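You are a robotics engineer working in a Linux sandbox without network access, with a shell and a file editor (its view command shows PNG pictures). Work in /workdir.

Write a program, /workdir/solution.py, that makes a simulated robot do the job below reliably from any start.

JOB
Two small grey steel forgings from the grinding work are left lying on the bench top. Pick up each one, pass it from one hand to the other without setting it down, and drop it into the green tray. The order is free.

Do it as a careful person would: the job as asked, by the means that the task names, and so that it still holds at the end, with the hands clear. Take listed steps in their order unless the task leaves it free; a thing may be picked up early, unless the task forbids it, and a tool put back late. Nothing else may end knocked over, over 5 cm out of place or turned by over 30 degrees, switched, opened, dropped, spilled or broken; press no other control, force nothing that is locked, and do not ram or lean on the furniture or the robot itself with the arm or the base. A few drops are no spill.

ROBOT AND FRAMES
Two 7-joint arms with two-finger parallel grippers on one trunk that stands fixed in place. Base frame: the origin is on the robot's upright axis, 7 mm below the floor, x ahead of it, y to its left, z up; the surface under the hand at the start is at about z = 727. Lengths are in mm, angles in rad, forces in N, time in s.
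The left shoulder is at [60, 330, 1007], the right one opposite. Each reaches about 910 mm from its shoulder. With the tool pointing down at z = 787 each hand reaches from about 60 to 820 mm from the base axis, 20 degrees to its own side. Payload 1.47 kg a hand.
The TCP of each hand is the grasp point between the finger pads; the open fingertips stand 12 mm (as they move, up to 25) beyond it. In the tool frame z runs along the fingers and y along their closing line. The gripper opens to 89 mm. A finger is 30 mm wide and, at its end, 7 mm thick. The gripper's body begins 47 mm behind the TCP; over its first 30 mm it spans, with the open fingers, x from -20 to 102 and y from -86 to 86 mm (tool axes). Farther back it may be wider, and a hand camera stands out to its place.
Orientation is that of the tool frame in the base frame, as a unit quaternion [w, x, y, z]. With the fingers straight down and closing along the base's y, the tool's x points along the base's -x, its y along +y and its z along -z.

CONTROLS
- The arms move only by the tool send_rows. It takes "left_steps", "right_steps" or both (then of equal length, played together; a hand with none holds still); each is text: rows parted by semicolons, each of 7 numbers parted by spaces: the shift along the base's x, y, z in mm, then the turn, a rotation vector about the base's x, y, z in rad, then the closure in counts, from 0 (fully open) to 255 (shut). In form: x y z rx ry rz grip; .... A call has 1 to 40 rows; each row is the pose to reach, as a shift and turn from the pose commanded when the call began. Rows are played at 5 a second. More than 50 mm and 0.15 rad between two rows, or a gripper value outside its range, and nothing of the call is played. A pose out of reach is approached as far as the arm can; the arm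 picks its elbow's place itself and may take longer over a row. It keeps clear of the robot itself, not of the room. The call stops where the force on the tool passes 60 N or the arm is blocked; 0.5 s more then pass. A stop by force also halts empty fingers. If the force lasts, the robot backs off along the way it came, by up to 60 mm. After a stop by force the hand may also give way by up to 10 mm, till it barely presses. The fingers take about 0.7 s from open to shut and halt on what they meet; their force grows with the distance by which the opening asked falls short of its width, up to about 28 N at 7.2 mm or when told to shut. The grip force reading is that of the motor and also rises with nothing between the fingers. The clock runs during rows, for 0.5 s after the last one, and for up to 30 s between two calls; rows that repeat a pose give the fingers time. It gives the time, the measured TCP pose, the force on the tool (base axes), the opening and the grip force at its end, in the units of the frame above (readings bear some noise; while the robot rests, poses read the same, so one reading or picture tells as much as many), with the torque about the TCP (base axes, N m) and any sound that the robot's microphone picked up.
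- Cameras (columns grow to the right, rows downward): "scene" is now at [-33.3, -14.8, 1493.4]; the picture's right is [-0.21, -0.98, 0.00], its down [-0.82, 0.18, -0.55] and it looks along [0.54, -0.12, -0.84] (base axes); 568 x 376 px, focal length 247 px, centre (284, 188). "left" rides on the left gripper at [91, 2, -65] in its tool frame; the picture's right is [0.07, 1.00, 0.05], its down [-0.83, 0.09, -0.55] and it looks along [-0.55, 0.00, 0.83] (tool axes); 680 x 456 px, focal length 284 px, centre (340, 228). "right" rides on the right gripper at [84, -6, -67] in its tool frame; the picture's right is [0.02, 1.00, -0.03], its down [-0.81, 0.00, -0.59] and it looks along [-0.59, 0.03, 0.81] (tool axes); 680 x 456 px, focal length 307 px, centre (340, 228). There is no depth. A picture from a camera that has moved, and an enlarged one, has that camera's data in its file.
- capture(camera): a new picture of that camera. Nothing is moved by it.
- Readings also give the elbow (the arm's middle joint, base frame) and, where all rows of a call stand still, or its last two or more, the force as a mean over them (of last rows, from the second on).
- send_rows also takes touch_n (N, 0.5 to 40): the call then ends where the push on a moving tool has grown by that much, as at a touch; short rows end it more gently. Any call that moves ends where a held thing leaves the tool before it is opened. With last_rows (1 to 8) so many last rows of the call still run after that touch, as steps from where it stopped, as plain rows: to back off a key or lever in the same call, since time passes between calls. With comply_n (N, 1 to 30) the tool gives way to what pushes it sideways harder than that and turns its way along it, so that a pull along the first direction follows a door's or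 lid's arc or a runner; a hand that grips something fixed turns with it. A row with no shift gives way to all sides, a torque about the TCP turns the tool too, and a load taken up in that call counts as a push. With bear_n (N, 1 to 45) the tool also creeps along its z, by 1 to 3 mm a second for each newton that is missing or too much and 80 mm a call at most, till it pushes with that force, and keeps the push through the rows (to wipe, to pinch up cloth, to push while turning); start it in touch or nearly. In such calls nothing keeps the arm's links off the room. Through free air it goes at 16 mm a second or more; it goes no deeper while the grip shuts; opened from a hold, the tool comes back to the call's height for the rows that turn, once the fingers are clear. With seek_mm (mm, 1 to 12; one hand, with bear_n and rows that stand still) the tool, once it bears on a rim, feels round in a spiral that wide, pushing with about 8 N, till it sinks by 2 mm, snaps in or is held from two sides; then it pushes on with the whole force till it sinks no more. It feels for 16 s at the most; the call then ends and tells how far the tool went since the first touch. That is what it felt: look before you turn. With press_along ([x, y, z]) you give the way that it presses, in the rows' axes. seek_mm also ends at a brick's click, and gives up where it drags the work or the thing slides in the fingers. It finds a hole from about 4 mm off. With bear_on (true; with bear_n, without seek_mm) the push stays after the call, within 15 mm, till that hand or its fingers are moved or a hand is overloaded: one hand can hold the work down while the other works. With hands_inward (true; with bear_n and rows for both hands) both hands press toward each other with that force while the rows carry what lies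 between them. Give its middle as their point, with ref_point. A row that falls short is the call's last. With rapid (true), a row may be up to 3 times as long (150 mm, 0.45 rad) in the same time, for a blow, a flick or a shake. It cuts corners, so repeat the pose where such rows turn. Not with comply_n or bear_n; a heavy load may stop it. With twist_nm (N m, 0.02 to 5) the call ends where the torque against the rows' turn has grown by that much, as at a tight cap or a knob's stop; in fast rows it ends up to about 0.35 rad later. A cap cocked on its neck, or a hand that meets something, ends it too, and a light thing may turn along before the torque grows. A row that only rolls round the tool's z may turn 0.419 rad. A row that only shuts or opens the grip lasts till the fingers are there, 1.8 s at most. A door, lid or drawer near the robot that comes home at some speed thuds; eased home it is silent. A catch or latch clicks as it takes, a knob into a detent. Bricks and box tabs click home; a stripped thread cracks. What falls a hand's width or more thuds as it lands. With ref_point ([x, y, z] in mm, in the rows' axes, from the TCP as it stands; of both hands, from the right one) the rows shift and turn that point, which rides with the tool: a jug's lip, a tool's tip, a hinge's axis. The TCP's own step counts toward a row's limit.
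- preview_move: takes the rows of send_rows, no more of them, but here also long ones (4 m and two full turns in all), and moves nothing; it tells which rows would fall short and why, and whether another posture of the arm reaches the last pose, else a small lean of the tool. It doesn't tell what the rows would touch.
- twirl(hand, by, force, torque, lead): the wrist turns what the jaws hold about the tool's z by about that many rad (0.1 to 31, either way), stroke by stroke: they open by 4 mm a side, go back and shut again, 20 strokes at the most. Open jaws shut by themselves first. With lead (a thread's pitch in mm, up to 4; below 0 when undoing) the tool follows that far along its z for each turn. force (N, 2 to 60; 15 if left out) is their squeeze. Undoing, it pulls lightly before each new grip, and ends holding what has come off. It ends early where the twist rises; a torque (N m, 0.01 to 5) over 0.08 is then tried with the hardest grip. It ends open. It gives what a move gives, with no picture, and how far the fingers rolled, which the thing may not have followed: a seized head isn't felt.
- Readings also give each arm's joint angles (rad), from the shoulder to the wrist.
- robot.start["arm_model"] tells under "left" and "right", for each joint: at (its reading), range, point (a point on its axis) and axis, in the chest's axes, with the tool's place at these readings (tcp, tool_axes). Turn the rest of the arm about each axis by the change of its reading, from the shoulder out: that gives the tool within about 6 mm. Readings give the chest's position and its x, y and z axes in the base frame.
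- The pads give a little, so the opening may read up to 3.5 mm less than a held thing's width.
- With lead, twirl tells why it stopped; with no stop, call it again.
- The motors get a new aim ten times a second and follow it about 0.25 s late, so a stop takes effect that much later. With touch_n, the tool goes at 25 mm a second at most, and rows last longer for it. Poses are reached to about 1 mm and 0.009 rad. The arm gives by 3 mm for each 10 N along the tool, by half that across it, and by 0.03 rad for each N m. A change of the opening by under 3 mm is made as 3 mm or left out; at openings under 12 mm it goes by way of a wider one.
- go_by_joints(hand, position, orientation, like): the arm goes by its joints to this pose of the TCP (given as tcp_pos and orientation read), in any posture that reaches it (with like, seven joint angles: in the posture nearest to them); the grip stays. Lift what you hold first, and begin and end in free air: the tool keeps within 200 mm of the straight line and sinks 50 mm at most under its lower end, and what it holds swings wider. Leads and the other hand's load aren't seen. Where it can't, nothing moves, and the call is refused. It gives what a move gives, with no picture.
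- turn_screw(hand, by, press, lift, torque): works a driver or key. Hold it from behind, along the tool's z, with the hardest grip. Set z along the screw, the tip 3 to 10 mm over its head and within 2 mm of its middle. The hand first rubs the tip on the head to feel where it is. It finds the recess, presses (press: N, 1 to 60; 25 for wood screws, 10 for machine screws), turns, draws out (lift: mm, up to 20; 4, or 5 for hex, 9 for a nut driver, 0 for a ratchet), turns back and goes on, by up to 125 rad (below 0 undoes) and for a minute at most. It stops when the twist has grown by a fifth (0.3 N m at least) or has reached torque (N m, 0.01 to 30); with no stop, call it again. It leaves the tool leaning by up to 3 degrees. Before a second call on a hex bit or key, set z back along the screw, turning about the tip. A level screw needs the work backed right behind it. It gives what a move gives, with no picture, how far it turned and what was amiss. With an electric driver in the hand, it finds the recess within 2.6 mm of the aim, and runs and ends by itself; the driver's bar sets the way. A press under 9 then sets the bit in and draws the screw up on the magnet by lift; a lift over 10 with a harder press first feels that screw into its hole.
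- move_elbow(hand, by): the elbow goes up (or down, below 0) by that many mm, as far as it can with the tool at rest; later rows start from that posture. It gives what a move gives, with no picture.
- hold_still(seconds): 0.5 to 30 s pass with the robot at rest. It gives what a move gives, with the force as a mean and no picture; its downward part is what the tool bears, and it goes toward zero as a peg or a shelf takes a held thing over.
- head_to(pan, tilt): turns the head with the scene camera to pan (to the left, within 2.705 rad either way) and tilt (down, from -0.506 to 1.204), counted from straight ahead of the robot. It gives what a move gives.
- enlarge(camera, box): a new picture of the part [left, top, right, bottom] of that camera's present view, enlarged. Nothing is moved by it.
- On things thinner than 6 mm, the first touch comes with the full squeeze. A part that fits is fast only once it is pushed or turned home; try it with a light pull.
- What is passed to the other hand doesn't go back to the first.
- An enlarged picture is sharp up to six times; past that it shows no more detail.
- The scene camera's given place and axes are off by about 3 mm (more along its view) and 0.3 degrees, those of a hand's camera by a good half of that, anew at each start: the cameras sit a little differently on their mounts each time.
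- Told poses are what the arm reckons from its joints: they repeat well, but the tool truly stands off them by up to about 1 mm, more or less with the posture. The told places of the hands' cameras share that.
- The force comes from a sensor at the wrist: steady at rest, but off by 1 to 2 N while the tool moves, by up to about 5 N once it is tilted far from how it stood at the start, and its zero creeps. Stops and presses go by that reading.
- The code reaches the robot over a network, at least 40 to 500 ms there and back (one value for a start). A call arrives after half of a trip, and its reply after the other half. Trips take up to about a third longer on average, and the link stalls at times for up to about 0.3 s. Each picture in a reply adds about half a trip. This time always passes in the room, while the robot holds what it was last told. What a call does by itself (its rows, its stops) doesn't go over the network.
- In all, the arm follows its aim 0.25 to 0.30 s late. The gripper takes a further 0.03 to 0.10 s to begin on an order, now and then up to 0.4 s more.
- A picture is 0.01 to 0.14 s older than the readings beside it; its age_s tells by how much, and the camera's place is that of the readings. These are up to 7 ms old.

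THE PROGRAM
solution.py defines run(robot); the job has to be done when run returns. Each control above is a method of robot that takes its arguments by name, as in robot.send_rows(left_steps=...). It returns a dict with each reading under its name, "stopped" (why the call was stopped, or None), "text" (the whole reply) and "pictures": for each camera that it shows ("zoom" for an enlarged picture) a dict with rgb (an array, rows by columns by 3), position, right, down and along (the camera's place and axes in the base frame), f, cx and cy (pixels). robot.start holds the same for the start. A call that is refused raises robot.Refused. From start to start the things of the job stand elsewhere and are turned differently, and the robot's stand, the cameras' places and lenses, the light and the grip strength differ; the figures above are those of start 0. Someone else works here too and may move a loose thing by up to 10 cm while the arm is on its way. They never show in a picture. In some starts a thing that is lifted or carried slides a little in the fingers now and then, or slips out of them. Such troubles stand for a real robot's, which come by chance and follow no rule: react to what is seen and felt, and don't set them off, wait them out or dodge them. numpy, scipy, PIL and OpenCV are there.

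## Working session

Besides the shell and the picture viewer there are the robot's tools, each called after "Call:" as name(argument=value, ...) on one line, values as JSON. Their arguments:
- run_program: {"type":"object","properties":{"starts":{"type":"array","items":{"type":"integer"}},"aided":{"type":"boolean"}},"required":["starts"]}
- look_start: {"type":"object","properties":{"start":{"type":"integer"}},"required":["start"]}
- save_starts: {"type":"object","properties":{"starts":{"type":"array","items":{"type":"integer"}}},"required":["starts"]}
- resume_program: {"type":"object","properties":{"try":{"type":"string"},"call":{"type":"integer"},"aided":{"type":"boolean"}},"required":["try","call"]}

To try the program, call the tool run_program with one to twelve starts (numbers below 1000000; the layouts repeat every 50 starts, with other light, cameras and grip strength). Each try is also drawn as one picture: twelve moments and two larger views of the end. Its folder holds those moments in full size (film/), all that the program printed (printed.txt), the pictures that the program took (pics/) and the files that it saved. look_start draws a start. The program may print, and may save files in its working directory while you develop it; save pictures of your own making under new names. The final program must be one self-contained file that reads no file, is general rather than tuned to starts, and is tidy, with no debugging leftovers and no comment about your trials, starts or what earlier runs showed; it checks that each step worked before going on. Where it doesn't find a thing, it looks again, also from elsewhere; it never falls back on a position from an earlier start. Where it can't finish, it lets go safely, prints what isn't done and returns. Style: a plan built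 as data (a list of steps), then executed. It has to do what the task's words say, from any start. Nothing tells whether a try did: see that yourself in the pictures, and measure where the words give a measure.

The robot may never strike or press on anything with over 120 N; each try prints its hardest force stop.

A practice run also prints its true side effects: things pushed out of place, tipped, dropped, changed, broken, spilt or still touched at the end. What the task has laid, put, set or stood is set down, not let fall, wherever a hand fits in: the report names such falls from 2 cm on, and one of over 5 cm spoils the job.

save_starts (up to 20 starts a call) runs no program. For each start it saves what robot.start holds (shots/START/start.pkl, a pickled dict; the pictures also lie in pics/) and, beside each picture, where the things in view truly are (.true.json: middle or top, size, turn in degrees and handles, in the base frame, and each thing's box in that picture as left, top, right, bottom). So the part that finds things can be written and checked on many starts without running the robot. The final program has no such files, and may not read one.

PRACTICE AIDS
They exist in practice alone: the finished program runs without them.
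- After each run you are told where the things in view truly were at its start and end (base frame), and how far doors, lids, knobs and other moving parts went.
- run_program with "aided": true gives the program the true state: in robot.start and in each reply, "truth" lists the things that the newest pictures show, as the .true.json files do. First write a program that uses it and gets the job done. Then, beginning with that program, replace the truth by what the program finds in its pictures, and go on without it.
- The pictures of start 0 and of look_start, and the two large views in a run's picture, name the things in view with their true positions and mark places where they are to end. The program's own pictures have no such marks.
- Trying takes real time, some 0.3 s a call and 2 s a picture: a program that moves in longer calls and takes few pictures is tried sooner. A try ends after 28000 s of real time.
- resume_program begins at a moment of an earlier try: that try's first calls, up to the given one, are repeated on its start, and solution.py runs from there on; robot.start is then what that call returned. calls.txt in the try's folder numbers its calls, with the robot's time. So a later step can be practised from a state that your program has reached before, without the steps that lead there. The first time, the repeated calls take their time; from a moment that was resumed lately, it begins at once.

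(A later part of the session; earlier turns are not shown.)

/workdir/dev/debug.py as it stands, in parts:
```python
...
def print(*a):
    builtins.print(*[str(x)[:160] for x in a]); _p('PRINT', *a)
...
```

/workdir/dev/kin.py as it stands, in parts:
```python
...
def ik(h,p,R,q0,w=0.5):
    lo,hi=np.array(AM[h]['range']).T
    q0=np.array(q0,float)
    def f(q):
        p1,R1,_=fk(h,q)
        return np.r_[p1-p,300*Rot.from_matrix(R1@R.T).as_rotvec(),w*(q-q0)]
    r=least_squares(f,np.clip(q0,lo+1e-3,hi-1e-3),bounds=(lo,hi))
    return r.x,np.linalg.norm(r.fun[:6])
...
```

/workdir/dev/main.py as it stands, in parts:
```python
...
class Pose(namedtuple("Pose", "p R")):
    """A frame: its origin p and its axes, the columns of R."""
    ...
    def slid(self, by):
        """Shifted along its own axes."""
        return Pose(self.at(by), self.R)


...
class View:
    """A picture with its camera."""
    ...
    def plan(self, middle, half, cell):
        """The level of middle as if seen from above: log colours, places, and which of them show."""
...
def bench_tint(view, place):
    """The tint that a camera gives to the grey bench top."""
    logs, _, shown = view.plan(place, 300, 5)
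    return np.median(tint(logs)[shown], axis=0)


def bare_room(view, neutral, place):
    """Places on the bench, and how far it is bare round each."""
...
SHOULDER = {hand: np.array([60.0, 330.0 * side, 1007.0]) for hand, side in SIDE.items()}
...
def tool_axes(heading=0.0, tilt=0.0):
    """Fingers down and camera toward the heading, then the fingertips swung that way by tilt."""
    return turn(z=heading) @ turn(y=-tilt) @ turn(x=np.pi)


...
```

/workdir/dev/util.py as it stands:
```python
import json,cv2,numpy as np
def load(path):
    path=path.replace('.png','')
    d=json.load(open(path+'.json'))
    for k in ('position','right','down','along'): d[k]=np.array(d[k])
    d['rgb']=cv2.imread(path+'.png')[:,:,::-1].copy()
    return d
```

Call:
run_program(starts=[100,101,102,103,104,105], aided=true)

```text
start 100: the program ran to its end; ended at 171 s after 68 calls; force stops 0; side effects: none; picture: runs/012_start100/film.png
truly, at the start (base frame, mm): rocker forging middle [794.0, 59.0, 734.0], turned -22.0 degrees; green tray for ground parts middle [365.0, -224.0, 741.0], turned -31.0 degrees; rocker forging middle [766.0, -30.0, 734.0], turned 7.0 degrees; flat file middle [522.0, 187.0, 734.0], turned -62.0 degrees; taped finger guard middle [571.0, 260.0, 735.0], turned -21.0 degrees; blue tray for rough parts middle [563.0, -110.0, 741.0], turned -91.0 degrees; left work glove middle [651.0, 159.0, 733.0]; taped finger guard middle [655.0, -135.0, 735.0], turned 97.0 degrees; blackened wad of tape middle [712.0, -228.0, 736.0], turned -91.0 degrees; blackened wad of tape middle [673.0, -6.0, 735.0], turned -100.0 degrees; right work glove middle [752.0, -317.0, 733.0]; taped finger guard middle [735.0, -163.0, 735.0], turned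 53.0 degrees; spanner middle [690.0, 298.0, 731.0], turned -11.0 degrees; right bench drawer middle [392.0, -60.0, 617.0], slid to 0.0 (shut 0.0, open 280.0); mobile phone middle [808.0, 175.0, 755.0], turned -109.0 degrees
truly, at the end (base frame, mm): rocker forging middle [337.0, -205.0, 738.0], turned 85.0 degrees; green tray for ground parts middle [365.0, -224.0, 741.0], turned -31.0 degrees; rocker forging middle [403.0, -248.0, 738.0], turned -97.0 degrees; flat file middle [522.0, 187.0, 734.0], turned -62.0 degrees; taped finger guard middle [571.0, 260.0, 735.0], turned -21.0 degrees; left bench drawer middle [406.0, 470.0, 617.0], slid to 0.0 (shut 0.0, open 280.0); spanner middle [690.0, 298.0, 731.0], turned -11.0 degrees; folded lime sack middle [769.0, 442.0, 731.0], its own corners [[628.0, 517.0, 728.0], [628.0, 516.0, 729.0], [630.0, 516.0, 732.0], [631.0, 518.0, 734.0]], 26% lying open; right work glove middle [752.0, -317.0, 733.0]; blackened wad of tape middle [712.0, -228.0, 736.0], turned -91.0 degrees; blue tray for rough parts middle [563.0, -110.0, 741.0], turned -91.0 degrees; left work glove middle [651.0, 159.0, 733.0]; taped finger guard middle [655.0, -135.0, 735.0], turned 97.0 degrees
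truly, parts that move: right bench drawer slides from 0 (shut) to 280 (open) mm: 0 at the start, 0 to 0 on the way, 0 at the end; left bench drawer slides from 0 (shut) to 280 (open) mm: 0 at the start, 0 to 0 on the way, 0 at the end; red stop button on the bench box slides from 0 (shut) to 4 (open) mm: -0 at the start, -0 to -0 on the way, -0 at the end; green start button on the bench box slides from 0 (shut) to 4 (open) mm: -0 at the start, -0 to -0 on the way, -0 at the end; phone side key slides from 0 (shut) to 1 (open) mm: -0 at the start, -0 to -0 on the way, -0 at the end
Done: pass one forging and drop it into the green tray
Done: pass the other and drop it into the green tray
Done: take the hands clear

start 101: the program ran to its end; ended at 174 s after 72 calls; force stops 0; side effects: none; picture: runs/012_start101/film.png
truly, at the start (base frame, mm): rocker forging middle [795.0, 243.0, 732.0], turned -24.0 degrees; green tray for ground parts middle [406.0, -188.0, 739.0], turned 166.0 degrees; rocker forging middle [769.0, 134.0, 732.0], turned 15.0 degrees; blue tray for rough parts middle [538.0, 28.0, 739.0], turned -126.0 degrees; flat file middle [474.0, 283.0, 732.0], turned -66.0 degrees; taped finger guard middle [716.0, -26.0, 733.0], turned 20.0 degrees; blackened wad of tape middle [743.0, -69.0, 734.0], turned -84.0 degrees; taped finger guard middle [710.0, 43.0, 733.0], turned 104.0 degrees; right bench drawer middle [403.0, 55.0, 615.0], slid to 0.0 (shut 0.0, open 280.0); taped finger guard middle [497.0, 410.0, 733.0], turned 11.0 degrees; blackened wad of tape middle [670.0, 151.0, 733.0], turned -114.0 degrees; left work glove middle [630.0, 306.0, 731.0]; right work glove middle [794.0, -152.0, 731.0]; taped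 finger guard middle [797.0, -1.0, 733.0], turned -60.0 degrees
truly, at the end (base frame, mm): rocker forging middle [377.0, -178.0, 736.0], turned 88.0 degrees; green tray for ground parts middle [406.0, -188.0, 739.0], turned 166.0 degrees; rocker forging middle [444.0, -200.0, 736.0], turned 89.0 degrees; taped finger guard middle [497.0, 410.0, 733.0], turned 11.0 degrees; flat file middle [474.0, 283.0, 732.0], turned -66.0 degrees; spanner middle [624.0, 461.0, 728.0], turned 12.0 degrees; left work glove middle [630.0, 306.0, 731.0]; left bench drawer middle [345.0, 581.0, 615.0], slid to 0.0 (shut 0.0, open 280.0); folded lime sack middle [709.0, 603.0, 729.0], its own corners [[559.0, 659.0, 725.0], [559.0, 658.0, 727.0], [561.0, 658.0, 729.0], [562.0, 659.0, 732.0]], 26% lying open; mobile phone middle [784.0, 344.0, 753.0], turned -101.0 degrees; orange tape roll middle [786.0, 368.0, 737.0], turned -84.0 degrees; phone side key middle [787.0, 304.0, 753.0], slid to -0.0 (shut 0.0, open 1.0); blackened wad of tape middle [670.0, 151.0, 733.0], turned -114.0 degrees
truly, parts that move: right bench drawer slides from 0 (shut) to 280 (open) mm: 0 at the start, 0 to 0 on the way, 0 at the end; left bench drawer slides from 0 (shut) to 280 (open) mm: 0 at the start, 0 to 0 on the way, 0 at the end; phone side key slides from 0 (shut) to 1 (open) mm: -0 at the start, -0 to -0 on the way, -0 at the end
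Done: pass one forging and drop it into the green tray
Done: pass the other and drop it into the green tray
Done: take the hands clear

start 102: the program ran to its end; ended at 157 s after 68 calls; force stops 0; side effects: none; picture: runs/012_start102/film.png
truly, at the start (base frame, mm): rocker forging middle [789.0, 57.0, 726.0], turned -23.0 degrees; green tray for ground parts middle [344.0, -120.0, 733.0], turned -58.0 degrees; rocker forging middle [749.0, -25.0, 726.0], turned 7.0 degrees; flat file middle [467.0, 121.0, 726.0], turned -97.0 degrees; taped finger guard middle [563.0, 232.0, 727.0], turned -12.0 degrees; blue tray for rough parts middle [541.0, -158.0, 733.0], turned -97.0 degrees; left work glove middle [637.0, 165.0, 725.0]; spanner middle [622.0, 315.0, 722.0], turned -2.0 degrees; taped finger guard middle [654.0, -198.0, 727.0], turned 36.0 degrees; taped finger guard middle [636.0, -146.0, 727.0], turned 68.0 degrees; blackened wad of tape middle [693.0, -223.0, 728.0], turned -92.0 degrees; blackened wad of tape middle [659.0, 29.0, 727.0], turned -62.0 degrees; right work glove middle [732.0, -312.0, 725.0]; taped finger guard middle [708.0, -120.0, 727.0], turned -108.0 degrees; mobile phone middle [794.0, 180.0, 747.0], turned -110.0 degrees; orange tape roll middle [801.0, 203.0, 731.0], turned -92.0 degrees
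truly, at the end (base frame, mm): rocker forging middle [370.0, -147.0, 730.0], turned 81.0 degrees; green tray for ground parts middle [344.0, -120.0, 733.0], turned -58.0 degrees; rocker forging middle [320.0, -96.0, 730.0], turned -95.0 degrees; spanner middle [622.0, 315.0, 722.0], turned -2.0 degrees; taped finger guard middle [563.0, 232.0, 727.0], turned -12.0 degrees; flat file middle [467.0, 121.0, 726.0], turned -97.0 degrees; left bench drawer middle [395.0, 479.0, 609.0], slid to 0.0 (shut 0.0, open 280.0); blue tray for rough parts middle [541.0, -158.0, 733.0], turned -97.0 degrees; taped finger guard middle [654.0, -198.0, 727.0], turned 36.0 degrees; right work glove middle [732.0, -312.0, 725.0]; folded lime sack middle [759.0, 447.0, 723.0], its own corners [[619.0, 524.0, 719.0], [618.0, 523.0, 721.0], [620.0, 522.0, 724.0], [622.0, 524.0, 726.0]], 26% lying open; blackened wad of tape middle [693.0, -223.0, 728.0], turned -92.0 degrees; left work glove middle [637.0, 165.0, 725.0]; taped finger guard middle [636.0, -146.0, 727.0], turned 68.0 degrees
truly, parts that move: left bench drawer slides from 0 (shut) to 280 (open) mm: 0 at the start, 0 to 0 on the way, 0 at the end; phone side key slides from 0 (shut) to 1 (open) mm: -0 at the start, -0 to -0 on the way, -0 at the end; right bench drawer slides from 0 (shut) to 280 (open) mm: 0 at the start, 0 to 0 on the way, 0 at the end
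Done: pass one forging and drop it into the green tray
Done: pass the other and drop it into the green tray
Done: take the hands clear

start 103: the program ran to its end; ended at 185 s after 72 calls; force stops 0; side effects: none; picture: runs/012_start103/film.png
truly, at the start (base frame, mm): rocker forging middle [798.0, 33.0, 732.0], turned -22.0 degrees; green tray for ground parts middle [421.0, -101.0, 739.0], turned -72.0 degrees; rocker forging middle [785.0, -60.0, 732.0], turned 14.0 degrees; blue tray for rough parts middle [593.0, -162.0, 739.0], turned -85.0 degrees; taped finger guard middle [712.0, -238.0, 733.0], turned 33.0 degrees; flat file middle [541.0, 102.0, 733.0], turned -66.0 degrees; blackened wad of tape middle [754.0, -263.0, 734.0], turned -85.0 degrees; taped finger guard middle [696.0, -161.0, 733.0], turned 103.0 degrees; taped finger guard middle [558.0, 206.0, 733.0], turned -15.0 degrees; right work glove middle [804.0, -347.0, 731.0]; taped finger guard middle [774.0, -167.0, 733.0], turned -101.0 degrees; spanner middle [630.0, 264.0, 729.0], turned 1.0 degrees; left work glove middle [649.0, 114.0, 731.0]; blackened wad of tape middle [709.0, -62.0, 733.0], turned -141.0 degrees; right bench drawer middle [417.0, -133.0, 615.0], slid to 0.0 (shut 0.0, open 280.0)
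truly, at the end (base frame, mm): rocker forging middle [411.0, -42.0, 736.0], turned 81.0 degrees; green tray for ground parts middle [421.0, -101.0, 739.0], turned -72.0 degrees; rocker forging middle [426.0, -157.0, 736.0], turned -100.0 degrees; taped finger guard middle [558.0, 206.0, 733.0], turned -15.0 degrees; red stop button on the bench box middle [521.0, 717.0, 786.0], slid to -0.0 (shut 0.0, open 4.0); left bench drawer middle [369.0, 394.0, 615.0], slid to 0.0 (shut 0.0, open 280.0); spanner middle [630.0, 264.0, 729.0], turned 1.0 degrees; flat file middle [541.0, 102.0, 733.0], turned -66.0 degrees; folded lime sack middle [733.0, 410.0, 729.0], its own corners [[585.0, 468.0, 726.0], [584.0, 467.0, 727.0], [587.0, 467.0, 730.0], [588.0, 468.0, 732.0]], 26% lying open; blue tray for rough parts middle [593.0, -162.0, 739.0], turned -85.0 degrees; taped finger guard middle [712.0, -238.0, 733.0], turned 33.0 degrees; blackened wad of tape middle [754.0, -263.0, 734.0], turned -85.0 degrees; taped finger guard middle [696.0, -161.0, 733.0], turned 103.0 degrees; right work glove middle [804.0, -347.0, 731.0]; left work glove middle [649.0, 114.0, 731.0]
truly, parts that move: right bench drawer slides from 0 (shut) to 280 (open) mm: 0 at the start, 0 to 0 on the way, 0 at the end; red stop button on the bench box slides from 0 (shut) to 4 (open) mm: -0 at the start, -0 to -0 on the way, -0 at the end; left bench drawer slides from 0 (shut) to 280 (open) mm: 0 at the start, 0 to 0 on the way, 0 at the end; green start button on the bench box slides from 0 (shut) to 4 (open) mm: -0 at the start, -0 to -0 on the way, -0 at the end; emergency stop knob slides from 0 (shut) to 8 (open) mm: 0 at the start, 0 to 0 on the way, 0 at the end; phone side key slides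 from 0 (shut) to 1 (open) mm: -0 at the start, -0 to -0 on the way, -0 at the end
Done: pass one forging and drop it into the green tray
Done: pass the other and drop it into the green tray
Done: take the hands clear

start 104: the program ran to its end; ended at 625 s after 257 calls; force stops 0; side effects: none; picture: runs/012_start104/film.png
truly, at the start (base frame, mm): rocker forging middle [819.0, 65.0, 732.0], turned -49.0 degrees; green tray for ground parts middle [294.0, -211.0, 739.0], turned -28.0 degrees; rocker forging middle [757.0, -29.0, 732.0], turned 2.0 degrees; flat file middle [516.0, 140.0, 733.0], turned -126.0 degrees; taped finger guard middle [545.0, 281.0, 733.0], turned -28.0 degrees; left work glove middle [661.0, 169.0, 731.0]; blue tray for rough parts middle [531.0, -108.0, 739.0], turned -94.0 degrees; taped finger guard middle [644.0, -194.0, 733.0], turned 4.0 degrees; blackened wad of tape middle [694.0, -10.0, 733.0], turned -146.0 degrees; spanner middle [677.0, 330.0, 729.0], turned -7.0 degrees; taped finger guard middle [662.0, -123.0, 733.0], turned 81.0 degrees; blackened wad of tape middle [686.0, -221.0, 734.0], turned -97.0 degrees; right bench drawer middle [383.0, -24.0, 615.0], slid to 0.0 (shut 0.0, open 280.0)
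truly, at the end (base frame, mm): rocker forging middle [413.0, 32.0, 732.0], turned 88.0 degrees; green tray for ground parts middle [294.0, -211.0, 739.0], turned -28.0 degrees; rocker forging middle [334.0, -225.0, 736.0], turned -99.0 degrees; taped finger guard middle [545.0, 281.0, 733.0], turned -28.0 degrees; flat file middle [499.0, 153.0, 733.0], turned -119.0 degrees; left bench drawer middle [445.0, 502.0, 615.0], slid to 0.0 (shut 0.0, open 280.0); spanner middle [677.0, 330.0, 729.0], turned -7.0 degrees; right work glove middle [717.0, -314.0, 731.0]; taped finger guard middle [644.0, -194.0, 733.0], turned 4.0 degrees; blackened wad of tape middle [686.0, -221.0, 734.0], turned -97.0 degrees; blue tray for rough parts middle [531.0, -108.0, 739.0], turned -94.0 degrees; left work glove middle [661.0, 169.0, 731.0]; folded lime sack middle [805.0, 441.0, 729.0], its own corners [[672.0, 529.0, 726.0], [671.0, 528.0, 727.0], [673.0, 527.0, 730.0], [675.0, 529.0, 732.0]], 26% lying open; taped finger guard middle [662.0, -123.0, 733.0], turned 81.0 degrees
truly, parts that move: right bench drawer slides from 0 (shut) to 280 (open) mm: 0 at the start, 0 to 0 on the way, 0 at the end; left bench drawer slides from 0 (shut) to 280 (open) mm: 0 at the start, 0 to 0 on the way, 0 at the end; phone side key slides from 0 (shut) to 1 (open) mm: -0 at the start, -0 to -0 on the way, -0 at the end
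Done: pass one forging and drop it into the green tray
Setback: the right hand stopped: it fell short
Setback: the right hand stopped: it fell short
Setback: the forging is no longer where it was
Setback: the forging is no longer where it was
Setback: the right hand stopped: it fell short
Setback: the right hand stopped: it fell short
Setback: the right hand stopped: it fell short
Not done: pass the other and drop it into the green tray
Done: take the hands clear

start 105: the program ran to its end; ended at 190 s after 72 calls; force stops 0; side effects: none; picture: runs/012_start105/film.png
truly, at the start (base frame, mm): rocker forging middle [777.0, 69.0, 735.0], turned -34.0 degrees; green tray for ground parts middle [361.0, -167.0, 741.0], turned -54.0 degrees; rocker forging middle [755.0, -36.0, 735.0], turned 10.0 degrees; flat file middle [450.0, 128.0, 735.0], turned -124.0 degrees; taped finger guard middle [501.0, 292.0, 735.0], turned 1.0 degrees; left work glove middle [633.0, 148.0, 734.0]; blue tray for rough parts middle [556.0, -123.0, 741.0], turned -89.0 degrees; blackened wad of tape middle [672.0, 10.0, 735.0], turned -116.0 degrees; spanner middle [665.0, 287.0, 731.0], turned -6.0 degrees; taped finger guard middle [671.0, -206.0, 735.0], turned 32.0 degrees; taped finger guard middle [669.0, -138.0, 735.0], turned 29.0 degrees; mobile phone middle [789.0, 171.0, 756.0], turned -107.0 degrees; blackened wad of tape middle [710.0, -236.0, 736.0], turned -89.0 degrees
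truly, at the end (base frame, mm): rocker forging middle [346.0, -137.0, 739.0], turned 89.0 degrees; green tray for ground parts middle [361.0, -167.0, 741.0], turned -54.0 degrees; rocker forging middle [379.0, -203.0, 739.0], turned -105.0 degrees; taped finger guard middle [501.0, 292.0, 735.0], turned 1.0 degrees; flat file middle [450.0, 128.0, 735.0], turned -124.0 degrees; left bench drawer middle [374.0, 449.0, 617.0], slid to 0.0 (shut 0.0, open 280.0); spanner middle [665.0, 287.0, 731.0], turned -6.0 degrees; folded lime sack middle [738.0, 437.0, 731.0], its own corners [[595.0, 506.0, 728.0], [594.0, 505.0, 730.0], [596.0, 504.0, 732.0], [598.0, 506.0, 734.0]], 26% lying open; red stop button on the bench box middle [550.0, 759.0, 788.0], slid to -0.0 (shut 0.0, open 4.0); taped finger guard middle [671.0, -206.0, 735.0], turned 32.0 degrees; blue tray for rough parts middle [556.0, -123.0, 741.0], turned -89.0 degrees; blackened wad of tape middle [710.0, -236.0, 736.0], turned -89.0 degrees; right work glove middle [753.0, -323.0, 734.0]; left work glove middle [633.0, 148.0, 734.0]; taped finger guard middle [669.0, -138.0, 735.0], turned 29.0 degrees
truly, parts that move: left bench drawer slides from 0 (shut) to 280 (open) mm: 0 at the start, 0 to 0 on the way, 0 at the end; red stop button on the bench box slides from 0 (shut) to 4 (open) mm: -0 at the start, -0 to -0 on the way, -0 at the end; phone side key slides from 0 (shut) to 1 (open) mm: -0 at the start, -0 to -0 on the way, -0 at the end; right bench drawer slides from 0 (shut) to 280 (open) mm: 0 at the start, 0 to 0 on the way, 0 at the end
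Done: pass one forging and drop it into the green tray
Done: pass the other and drop it into the green tray
Done: take the hands clear
```

```bash
cd /workdir && python dev/brief.py runs/012_*; grep -n -B14 "PRINT Setback" runs/012_start104/log.txt | cut -c1-330 | head -90
```

```text
012_start100 
    (.86F .83F) (.82F .79F) (.89F .87F) r(.89F) L26 t0.35 dz0.3 h[-9 -1 23] w16.5/1N w11.2/12N w11.2/4N w11.2/2N c[1 0 36] T(.85F) 
   !! check_tray Done: pass one forging and drop it into the green tray 
    (.83F) (.85F) (.81F) r(.85F) R26 t0.28 dz-0.5 h[-8 1 20] w14.0/4N c[-1 -2 40] T(.87F .84F .65S) 
   !! check_tray Done: pass the other and drop it into the green tray 
   !! check_tray Done: take the hands clear
012_start101 
    (.86F .82F) (.91F .86F) (.91F .76F) r(.81F) L26 t0.15 dz0.5 h[-8 -0 19] w11.5/2N w11.2/13N w11.2/2N w11.2/1N c[0 -0 36] T(.84F) 
   !! check_tray Done: pass one forging and drop it into the green tray 
    (.82F) (.89F) (.88F) r(.87F) L26 t0.15 dz-0.1 h[-6 0 20] w12.8/1N w11.2/12N w11.2/2N w11.2/1N c[1 -0 40] T(.88F .84F) 
   !! check_tray Done: pass the other and drop it into the green tray 
   !! check_tray Done: take the hands clear
012_start102 
    (.86F .85F) (.87F .85F) (.88F .87F) r(.88F) L26 t0.33 dz-1.8 h[-8 0 22] w16.1/3N w11.5/11N w11.3/3N w11.3/3N c[2 0 36] T(.87F) 
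   !! check_tray Done: pass one forging and drop it into the green tray 
    (.86F) (.89F) (.80F) r(.89F) R26 t0.23 dz-5.6 h[-7 -1 20] w14.0/3N c[1 -0 41] T(.83F .82F) 
   !! check_tray Done: pass the other and drop it into the green tray 
   !! check_tray Done: take the hands clear
012_start103 
    (.86F .84F) (.78F .77F) (.89F .87F) r(.86F) L26 t0.37 dz-0.1 h[-6 0 21] w14.7/2N w11.1/10N w11.1/3N w11.1/2N c[3 0 39] T(.86F) 
   !! check_tray Done: pass one forging and drop it into the green tray 
    (.84F) (.89F) (.88F) r(.84F) R26 t0.30 dz-1.5 h[-9 0 26] w13.7/4N w11.1/8N w11.1/4N w11.1/3N c[-2 -0 37] T(.89F .86F) 
   !! check_tray Done: pass the other and drop it into the green tray 
   !! check_tray Done: take the hands clear
012_start104 
    (.79F .75F) (.83F .77F) (.86F .80F) r(.82F) R26 t0.25 dz2.1 h[-12 -1 23] w11.5/4N w10.8/13N w11.2/3N w11.2/2N c[-1 -0 32] T(.78F .66s .66s) 
   !! check_tray Done: pass one forging and drop it into the green tray 
    (.75F .63F) (.87F) (.87F) r(.86F) L26 t0.53 dz-0.5 h[-8 -0 20] w16.8/1N w11.5/13N w11.2/5N w11.5/1N c[2 1 36] 
   !! drop Setback: the right hand stopped: it fell short T(.79F) T(.77F) T(.83F) 
    (.81F) (.80F) r(.79F) L26 t0.10 dz4.5 h[-7 -0 19] w9.6/1N c[-0 -1 36] 
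   !! drop Setback: the right hand stopped: it fell short T(.80F) T(.78F) T(.81F) 
    (.65F) (.71F) r(.61F) 
   !! reach_for_forging Setback: the forging is no longer where it was T(.81F) T(.77F) T(.82F) 
    (.67F) (.70F) r(.60F) 
   !! reach_for_forging Setback: the forging is no longer where it was T(.80F) T(.77F) T(.82F) 
    (.67F) (.70F) r(.63F) L26 t0.10 dz-3.8 h[-8 -0 15] w12.8/4N w11.2/0N w11.2/2N w11.2/1N c[7 0 36] 
   !! drop Setback: the right hand stopped: it fell short T(.80F) T(.77F) T(.82F) 
    (.83F) (.84F) r(.71F) L26 t0.10 dz3.1 h[-9 -0 24] w9.6/3N c[1 -0 35] 
   !! drop Setback: the right hand stopped: it fell short T(.80F) T(.77F) T(.82F) 
    (.82F) (.79F) r(.75F) L26 t0.10 dz3.0 h[-8 -0 24] w13.7/3N w11.2/14N w11.2/4N w11.2/4N c[-1 0 36] 
   !! drop Setback: the right hand stopped: it fell short 
   !! drop Not done: pass the other and drop it into the green tray 
   !! set_down Done: take the hands clear
012_start105 
    (.84F .83F) (.88F .79F) (.89F .77F) r(.88F) L26 t0.25 dz-1.4 h[-8 -1 20] w14.4/1N w11.3/13N w11.3/2N w11.3/0N c[-0 0 35] T(.90F) 
   !! check_tray Done: pass one forging and drop it into the green tray 
    (.82F) (.87F) (.89F) r(.86F) R26 t0.23 dz1.9 h[-8 0 20] w14.0/2N w11.3/1N w11.3/3N w11.3/1N c[-1 -1 36] T(.86F .83F) 
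   !! check_tray Done: pass the other and drop it into the green tray 
   !! check_tray Done: take the hands clear
138-        T in left [-7.3 -0.3 19.3] in right [-0.  -0.3 36.5] ('rocke', [540.0, 58.0, 832.0], 90.0, 47)
139-  #61 145.5 send_rows left [539.7 147.5 869. ] w 51.1 11.2 F [0.0, 0.2, 0.2]  
140-        T in right [-0.  -0.1 36.4]
141-  #62 147.4 go_by_joints left [429.3 430.1 959.8] w 51.1 11.2 F [-0.2, 0.0, 0.3]  
142-        T in right [ 0.1 -0.1 36.3]
143-carry_to_tray
144-  #63 150.6 send_rows right [ 255.5 -206.   848.2] w 51.1 11.2 F [0.1, -0.5, -0.6]  
145-        T in right [ 1.5  1.  36.2] ('rocke', [257.0, -181.0, 822.0], 86.0, 46)
146-  #64 capture right 
147-        T in right [ 1.5  1.  36.2]
148-      spot_tray 0.1s [ 290.  -207.5  723.5] 156 
149-drop
150-  #65 151.7 send_rows right [ 255.2 -205.4  836.7] w 51.1 11.2 F [0.2, -0.6, -0.4]  [('right hand out of reach, approached as far as the arm can', "row 1 (row 1: the arm would meet the robot's body; short by 9.0 mm and 0.0 rad)")]
151-        T in right [ 1.9  0.2 36.1] ('rocke', [257.0, -180.0, 811.0], 86.0, 46)
152:PRINT Setback: the right hand stopped: it fell short
--
219-        T in left [-6.7 -0.2 18.9] in right [ 0.  -0.9 36.1] ('rocke', [464.0, 54.0, 832.0], -90.0, 44)
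220-  #96 230.1 send_rows left [463.4 142.4 868.6] w 51.1 9.6 F [0.0, 0.1, -0.1]  
221-        T in right [ 0.  -0.3 35.4]
222-  #97 232.2 go_by_joints left [429.7 430.4 960.1] w 51.1 9.6 F [0.4, 0.3, 0.3]  
223-        T in right [ 0.1 -1.  36.1]
224-carry_to_tray
225-  #98 235.2 send_rows right [ 255.4 -207.9  847.2] w 51.1 9.6 F [-0.2, 0.3, -1.0]  
226-        T in right [-0.4 -0.6 36.1] ('rocke', [255.0, -182.0, 822.0], -90.0, 44)
227-  #99 capture right 
228-        T in right [ 0.6 -0.6 34.7] ('rocke', [256.0, -183.0, 823.0], -90.0, 44)
229-      spot_tray 0.1s [ 290.  -205.   723.5] 156 
230-drop
231-  #100 236.3 send_rows right [ 255.4 -207.8  846.2] w 51.1 9.6 F [-0.2, 0.0, -0.7]  [('right hand out of reach, approached as far as the arm can', "row 1 (row 1: the arm would meet the robot's body; short by 18.0 mm and 0.0 rad)")]
232-        T in right [ 0.5 -0.5 36.1] ('rocke', [256.0, -182.0, 821.0], -90.0, 44)
233:PRINT Setback: the right hand stopped: it fell short
--
263-  #114 273.8 go_by_joints right [ 429.6 -430.   960. ] w 51.1 88.3 F [-0.5, 0.8, -0.1]  
264-  #115 276.5 send_rows left [468.7 109.2 810.6] w 88.8 88.3 F [0.2, 0.4, 0.3]  
265-  #116 capture left 
266-      spot_forgings 5.9s 0.65F [463.6  78.4 731. ] -94 0.39 0.51 0.24 0.65 0.40 0.55 0.45 0.34
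267-  #117 284.0 send_rows left [415.5  49.8 811.2] w 88.8 88.3 F [0.1, 0.1, 0.3]  
268-  #118 capture left 
269-      spot_forgings 5.9s 0.71F [465.3  81.  731. ] -94 0.38 0.71 0.46 0.36 0.48 0.49 0.30 0.33
270-      triangulate 0.0s (array([464.9,  78.8, 738. ]), np.float64(0.3371641586844836)) 
271-reach_for_forging
272-  #119 preview_move  left hand would fall short: row 9, 10, 11, 12, 13 (row 9: joint 7 at its end (1 is at the shoulder); short by 5.0 mm and 0.105 rad; another posture of
273-  #120 preview_move  every row is in reach
274-  #121 292.8 send_rows left [469.5  78.2 794.6] w 68.0 88.3 F [0.2, -0.1, 0.2]  
275-  #122 capture left 
276-      refine 0.5s 0.61F [464.9  78.4 738. ] -91 
277:PRINT Setback: the forging is no longer where it was
--
299-  #133 323.8 go_by_joints right [ 430.1 -430.1  960.1] w 68.0 88.3 F [-0.3, 0.3, 0.3]  
300-  #134 326.5 send_rows left [469.6 134.5 812.3] w 88.8 88.3 F [-0.1, -0.4, 0.6]  
301-  #135 capture left 
302-      spot_forgings 5.3s 0.67F [463.6  77.5 731. ] -94 0.39 0.67 0.35 0.30 0.38 0.35 0.40 0.43
303-  #136 334.1 send_rows left [414.8  49.7 811.6] w 88.8 88.3 F [0.0, 0.2, 0.2]  
304-  #137 capture left 
305-      spot_forgings 5.5s 0.70F [464.9  81.  731. ] -94 0.38 0.70 0.45 0.36 0.47 0.31 0.48 0.34
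306-      triangulate 0.0s (array([464.7,  78.9, 737.3]), np.float64(0.768492266280007)) 
307-reach_for_forging
308-  #138 preview_move  left hand would fall short: row 9, 10, 11, 12, 13 (row 9: joint 7 at its end (1 is at the shoulder); short by 5.0 mm and 0.105 rad; another posture of
309-  #139 preview_move  every row is in reach
310-  #140 343.1 send_rows left [469.   78.7 794.6] w 68.0 88.3 F [0.3, 0.0, 0.0]  
311-  #141 capture left 
312-      refine 0.4s 0.60F [463.8  78.5 737.3] -91 
313:PRINT Setback: the forging is no longer where it was
--
380-        T in left [-8.2 -0.6 17.9] in right [ 1.4 -0.2 35.4] ('rocke', [410.0, -2.0, 828.0], 92.0, 44)
381-  #173 422.2 send_rows left [410.7  85.8 864.1] w 51.1 11.2 F [0.2, 0.2, 0.2]  
382-        T in right [ 1.5 -0.1 35.4]
383-  #174 424.9 go_by_joints left [429.8 430.1 960.2] w 51.1 11.2 F [0.0, 0.4, -0.1]  
384-        T in right [ 1.6 -0.1 35.4]
385-carry_to_tray
386-  #175 427.5 send_rows right [ 255.1 -203.7  849.5] w 51.1 11.2 F [-0.2, -0.1, -0.5]  
387-        T in right [ 7.1  0.3 35.5] ('rocke', [262.0, -178.0, 825.0], 86.0, 44)
388-  #176 capture right 
389-        T in right [ 7.1  0.3 35.5]
390-      spot_tray 0.1s [ 290.  -205.   723.5] 156 
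391-drop
392-  #177 428.7 send_rows right [ 254.1 -203.2  839.7] w 51.1 11.2 F [-0.4, -0.2, -0.8]  [('right hand out of reach, approached as far as the arm can', "row 1 (row 1: the arm would meet the robot's body; short by 10.0 mm and 0.0 rad)")]
393-        T in right [ 7.2  0.1 36. ] ('rocke', [261.0, -177.0, 815.0], 86.0, 44)
394:PRINT Setback: the right hand stopped: it fell short
--
462-        T in left [-8.9 -0.4 21.1] in right [ 1.5 -0.8 35.1] ('rocke', [477.0, 60.0, 833.0], -90.0, 43)
463-  #209 512.7 send_rows left [475.2 150.6 868.9] w 51.1 9.6 F [-0.1, 0.2, -0.1]  
464-        T in right [ 1.6 -0.9 35.1]
465-  #210 514.8 go_by_joints left [430.1 429.5 960.2] w 51.1 9.6 F [0.0, 0.3, 0.0]  
466-        T in right [ 1.6 -0.9 35. ]
467-carry_to_tray
468-  #211 518.6 send_rows right [ 257.3 -203.8  848.6] w 51.1 9.6 F [-0.4, -0.5, -1.1]  
469-        T in right [ 0.8 -0.2 34.9] ('rocke', [258.0, -179.0, 824.0], -90.0, 43)
470-  #212 capture right 
471-        T in right [ 0.8 -0.2 34.9]
```

View /workdir/runs/012_start104/film.png

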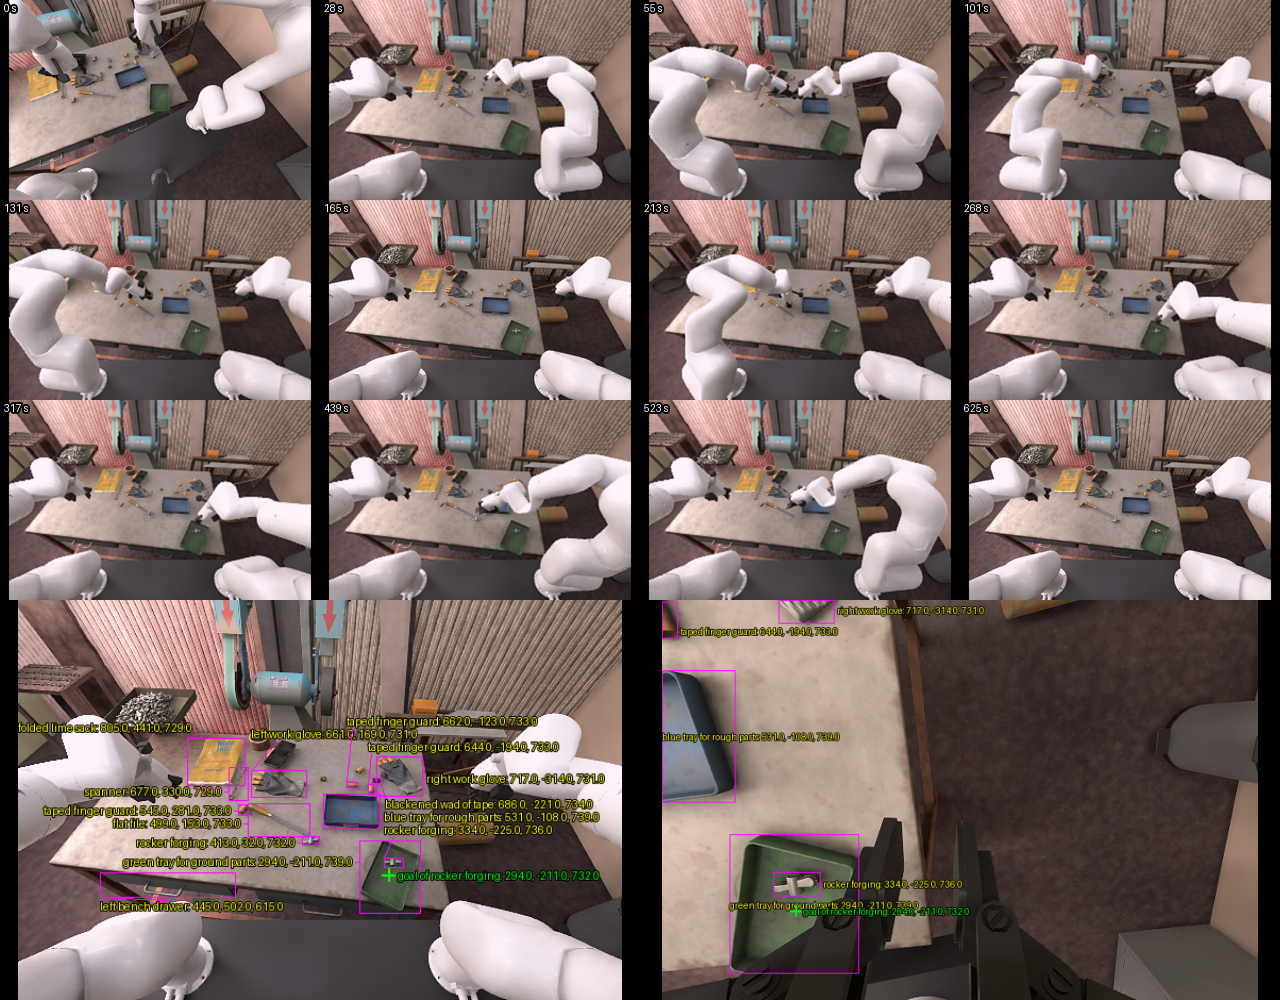

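```bash
cd /workdir && cat dev/kin.py; python - <<'E'
import pickle
d=pickle.load(open('shots/4/start.pkl','rb'))
for h in ('left','right'):
    m=d['arm_model'][h]
    print(h, m if not isinstance(m,dict) else {k:v for k,v in m.items()})
E
grep -n "#119" runs/012_start104/log.txt; sed -n '116,122p' runs/012_start104/calls.txt | cut -c1-900; ls runs/012_start104/pics | grep scene
```

```text
import sys; sys.path.insert(0,'/workdir/dev')
from lib0 import *
from scipy.optimize import least_squares
st=pickle.load(open('/workdir/shots/0/start.pkl','rb'))
AM=st['arm_model']; CH=np.array(st['chest position'])
def fk(h,q):
    m=AM[h]; R=np.eye(3); t=np.zeros(3); pts=[]
    for i in range(7):
        p=np.array(m['point'][i]); a=unit(m['axis'][i])
        pts.append(R@p+t+CH)
        Ri=Rot.from_rotvec(a*(q[i]-m['at'][i])).as_matrix()
        t=R@(p-Ri@p)+t; R=R@Ri
    return R@np.array(m['tcp'])+t+CH, R@np.array(m['tool_axes']).T, np.array(pts)
def ik(h,p,R,q0,w=0.5):
    lo,hi=np.array(AM[h]['range']).T
    q0=np.array(q0,float)
    def f(q):
        p1,R1,_=fk(h,q)
        return np.r_[p1-p,300*Rot.from_matrix(R1@R.T).as_rotvec(),w*(q-q0)]
    r=least_squares(f,np.clip(q0,lo+1e-3,hi-1e-3),bounds=(lo,hi))
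    return r.x,np.linalg.norm(r.fun[:6])
FLIP=np.diag([1.,-1,-1])
if __name__=='__main__':
    np.set_printoptions(precision=2,suppress=True,linewidth=200)
    print(fk('left',[0.188, 0.827, 0.267, 1.206, -0.216, 1.14, -3.054])[0])
    for s in range(30):
        t=pickle.load(open(f'/workdir/shots/{s}/start.pkl','rb'))
        cam=[]
        for h in ('left','right'):
            R=quat_to_R(t[h+'_orientation']); c=t['pictures'][h]
            cam+= [R.T@(c['position']-t[h+'_tcp_pos']), R.T@c['along'], c['f']]
        print(s,t['left_joint angles'],t['right_joint angles'],*cam,t['pictures']['scene']['f'])
    for h,sg in (('left',1),('right',-1)):
        for p,yaw,t in [([500,230*sg,900],-0.2*sg,0.3),([450,300*sg,950],0,0.3),([785,60*sg,750],-0.4*sg,0.35),([785,60*sg,750],-0.9*sg,0.45),([755,30*sg,750],0.2*sg,0.4)]:
            q,e=ik(h,np.array(p),Rz(yaw)@Ry(-t)@FLIP,[0,0,0,1.9,0,1,0])
            print(h,p,q,round(e,2),fk(h,q)[2][3])
left {'at': [0.88261, -0.2529, -0.4002, 2.04169, -0.09948, 1.33535, -2.62602], 'range': [[-3.05433, 3.05433], [-2.02458, 2.05949], [-3.05433, 3.05433], [-0.05236, 3.15905], [-3.05433, 3.05433], [-1.65806, 3.10669], [-3.05433, 3.05433]], 'point': [[60.0, 330.0, 0.0], [60.0, 330.0, 0.0], [13.4, 386.6, 283.7], [59.0, 363.5, 295.8], [367.9, 196.6, 290.7], [367.9, 196.6, 290.7], [433.9, 159.0, 193.6]], 'axis': [[0.0, 0.0, -1.0], [0.7724, 0.6351, 0.0], [0.1589, -0.1932, -0.9682], [0.4718, 0.8763, -0.0975], [-0.845, 0.4809, 0.2339], [0.4944, 0.8692, -0.0009], [0.001, 0.0005, 1.0]], 'slides': [False, False, False, False, False, False, False], 'tcp': [433.7, 158.9, 43.8], 'tool_axes': [[-1.0, 0.0015, 0.001], [0.0015, 1.0, -0.0005], [-0.001, -0.0005, -1.0]]}
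right {'at': [1.58842, -0.62238, -1.16099, 2.22425, -0.59812, 1.25664, -2.42496], 'range': [[-3.05433, 3.05433], [-2.02458, 2.05949], [-3.05433, 3.05433], [-0.05236, 3.15905], [-3.05433, 3.05433], [-1.65806, 3.10669], [-3.05433, 3.05433]], 'point': [[60.0, -330.0, 0.0], [60.0, -330.0, 0.0], [63.0, -500.8, 238.1], [110.9, -482.9, 250.3], [400.1, -289.0, 205.2], [400.1, -289.0, 205.2], [457.5, -239.2, 108.2]], 'axis': [[0.0, 0.0, 1.0], [-0.9998, -0.0176, 0.0], [0.0103, -0.5829, 0.8125], [-0.4115, 0.7381, 0.5347], [0.7174, 0.6241, -0.3095], [-0.6566, 0.7543, -0.0009], [0.0002, -0.001, -1.0]], 'slides': [False, False, False, False, False, False, False], 'tcp': [457.5, -239.4, -41.6], 'tool_axes': [[-1.0, 0.0004, -0.0002], [0.0004, 1.0, -0.001], [0.0002, -0.001, -1.0]]}
272:  #119 preview_move  left hand would fall short: row 9, 10, 11, 12, 13 (row 9: joint 7 at its end (1 is at the shoulder); short by 5.0 mm and 0.105 rad; another posture of
116 276.6 s capture
117 284.0 s send_rows
118 284.1 s capture
119 290.1 s preview_move
120 290.2 s preview_move
121 292.8 s send_rows
122 292.9 s capture
000_scene.json
000_scene.png
005_scene.json
005_scene.png
050_scene.json
050_scene.png
091_scene.json
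091_scene.png
132_scene.json
132_scene.png
154_scene.json
154_scene.png
175_scene.json
175_scene.png
218_scene.json
218_scene.png
257_scene.json
257_scene.png
```

```bash
cd /workdir && cat > solution.py <<'E'
def run(robot):
    for k,v in robot.start.items():
        if 'joint' in k or 'elbow' in k or 'tcp' in k or 'orient' in k: print(k,v)
E
```

```text
(no output)
```

Call:
resume_program(try="012_start104", call=117, aided=true)

```text
start 104: the program ran to its end; ended at 284 s after 0 calls; force stops 0; side effects: none; picture: runs/013_start104/film.png
truly, at the start (base frame, mm): rocker forging middle [819.0, 65.0, 732.0], turned -49.0 degrees; green tray for ground parts middle [294.0, -211.0, 739.0], turned -28.0 degrees; rocker forging middle [757.0, -29.0, 732.0], turned 2.0 degrees; flat file middle [516.0, 140.0, 733.0], turned -126.0 degrees; taped finger guard middle [545.0, 281.0, 733.0], turned -28.0 degrees; left work glove middle [661.0, 169.0, 731.0]; blue tray for rough parts middle [531.0, -108.0, 739.0], turned -94.0 degrees; taped finger guard middle [644.0, -194.0, 733.0], turned 4.0 degrees; blackened wad of tape middle [694.0, -10.0, 733.0], turned -146.0 degrees; spanner middle [677.0, 330.0, 729.0], turned -7.0 degrees; taped finger guard middle [662.0, -123.0, 733.0], turned 81.0 degrees; blackened wad of tape middle [686.0, -221.0, 734.0], turned -97.0 degrees; right bench drawer middle [383.0, -24.0, 615.0], slid to 0.0 (shut 0.0, open 280.0)
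truly, at the end (base frame, mm): rocker forging middle [465.0, 77.0, 738.0], turned -93.0 degrees; green tray for ground parts middle [294.0, -211.0, 739.0], turned -28.0 degrees; rocker forging middle [334.0, -225.0, 736.0], turned -99.0 degrees; flat file middle [516.0, 140.0, 733.0], turned -126.0 degrees; blue tray for rough parts middle [531.0, -108.0, 739.0], turned -94.0 degrees; right bench drawer middle [383.0, -24.0, 615.0], slid to 0.0 (shut 0.0, open 280.0); taped finger guard middle [545.0, 281.0, 733.0], turned -28.0 degrees; left work glove middle [661.0, 169.0, 731.0]; blackened wad of tape middle [694.0, -10.0, 733.0], turned -146.0 degrees; taped finger guard middle [662.0, -123.0, 733.0], turned 81.0 degrees; taped finger guard middle [644.0, -194.0, 733.0], turned 4.0 degrees; right work glove middle [717.0, -314.0, 731.0]; blackened wad of tape middle [686.0, -221.0, 734.0], turned -97.0 degrees; spanner middle [677.0, 330.0, 729.0], turned -7.0 degrees; taped finger guard middle [743.0, -163.0, 733.0], turned -46.0 degrees; mobile phone middle [819.0, 171.0, 753.0], turned -114.0 degrees
truly, parts that move: right bench drawer slides from 0 (shut) to 280 (open) mm: 0 at the start, 0 to 0 on the way, 0 at the end; left bench drawer slides from 0 (shut) to 280 (open) mm: 0 at the start, 0 to 0 on the way, 0 at the end
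left_tcp_pos [415.5, 49.7, 811.2]
left_orientation [0.071, 0.931, -0.267, 0.238]
left_joint angles [0.88, 0.201, 0.045, 2.431, 1.754, -0.18, -1.436]
left_elbow [128.0, 243.9, 1284.0]
right_tcp_pos [429.8, -429.4, 959.7]
right_orientation [0.019, 0.981, -0.125, 0.149]
right_joint angles [-0.236, -0.499, -0.028, 2.632, -0.016, 0.709, 0.0]
right_elbow [-32.0, -309.1, 1289.0]
left joints allow a turn about the tool's z of [6.283, -5.934]
```

```bash
cd /workdir/dev && cat > /tmp/a.py <<'E'
import sys; sys.path.insert(0,'/workdir/dev')
import kin, numpy as np
import main as M
np.set_printoptions(precision=2,suppress=True,linewidth=200)
for dist in (190,240):
  for d in (250,300,350,400,450,500,550,600,650,700,750,800):
    out=[]
    for tilt in (0,0.1,0.2,0.3,0.4,0.5,0.6):
        place=M.SHOULDER['left']+d*np.array([np.cos(-.5),np.sin(-.5),0]); place[2]=712
        pose=M.Pose(place,M.tool_axes(-.5,tilt)).slid(-M.CAMERA_PLACE-dist*M.CAMERA_AIM)
        q,e=kin.ik('left',pose.p,pose.R,[0.5,-0.35,0,2.5,0,0.67,0])
        out.append(q[5] if e<2 else np.nan)
    print(dist,d,np.array(out))
E
python /tmp/a.py
cat > /tmp/b.py <<'E'
import sys; sys.path.insert(0,'/workdir/dev')
import main as M, numpy as np, cv2, glob
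from util import load
rows=[]
for d in ['012_start104','012_start101','011_start29','011_start75']:
    f=sorted(glob.glob('/workdir/runs/%s/pics/*scene.png'%d))
    p=np.array([560,0,722.])
    v=M.View(load(f[1])); n=M.bench_tint(M.View(load(f[0])),p)
    logs,_,_=v.plan(p,300,4)
    pl,room=M.bare_room(v,n,p)
    a=np.uint8(np.clip(np.exp(logs)-10,0,255))[:,:,::-1]
    b=cv2.cvtColor(np.uint8(np.where(room>0,60+np.minimum(room,70)*2.5,0)),cv2.COLOR_GRAY2BGR)
    rows.append(np.vstack([a,b]))
cv2.imwrite('/tmp/b.png',cv2.resize(np.hstack(rows),None,fx=2.2,fy=2.2,interpolation=cv2.INTER_NEAREST))
E
python /tmp/b.py
```

```text
190 250 [ 0.55  0.45  0.39  1.15 -0.39 -0.08 -0.  ]
190 300 [ 0.53  0.4   0.27  0.12 -0.04  0.36  0.42]
190 350 [ 0.55  0.41  0.25  0.09 -0.1  -0.33   nan]
190 400 [ 0.59  0.43  0.27  0.1  -0.09 -0.3  -0.55]
190 450 [ 0.64  0.48  0.32  0.14 -0.05 -0.25 -0.48]
190 500 [ 0.71  0.55  0.37  0.2   0.01 -0.19 -0.41]
190 550 [ 0.8   0.62  0.44  0.26  0.08 -0.12 -0.33]
190 600 [ 0.9   0.71  0.53  0.34  0.15 -0.04 -0.24]
190 650 [ 1.04  0.83  0.63  0.44  0.24  0.05 -0.15]
190 700 [ 1.31  0.99  0.76  0.55  0.35  0.15 -0.05]
190 750 [ nan  nan 0.95 0.7  0.47 0.26 0.06]
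190 800 [ nan  nan  nan 0.99 0.65 0.41 0.19]
240 250 [0.71 0.64 0.58 0.65  nan  nan  nan]
240 300 [ 0.69  0.58  0.48  0.38  0.29  1.01 -0.4 ]
240 350 [0.7  0.57 0.44 0.31 0.17 0.01 0.18]
240 400 [ 0.73  0.59  0.45  0.3   0.13 -0.04 -0.25]
240 450 [ 0.79  0.63  0.48  0.31  0.14 -0.05 -0.25]
240 500 [ 0.85  0.69  0.52  0.35  0.17 -0.02 -0.22]
240 550 [ 0.94  0.76  0.59  0.41  0.22  0.03 -0.17]
240 600 [ 1.06  0.86  0.67  0.48  0.29  0.09 -0.11]
240 650 [ 1.24  0.99  0.77  0.57  0.37  0.17 -0.03]
240 700 [ nan 1.21 0.91 0.68 0.47 0.26 0.05]
240 750 [ nan  nan 1.25 0.84 0.59 0.37 0.15]
240 800 [ nan  nan  nan  nan 0.78 0.51 0.28]
```

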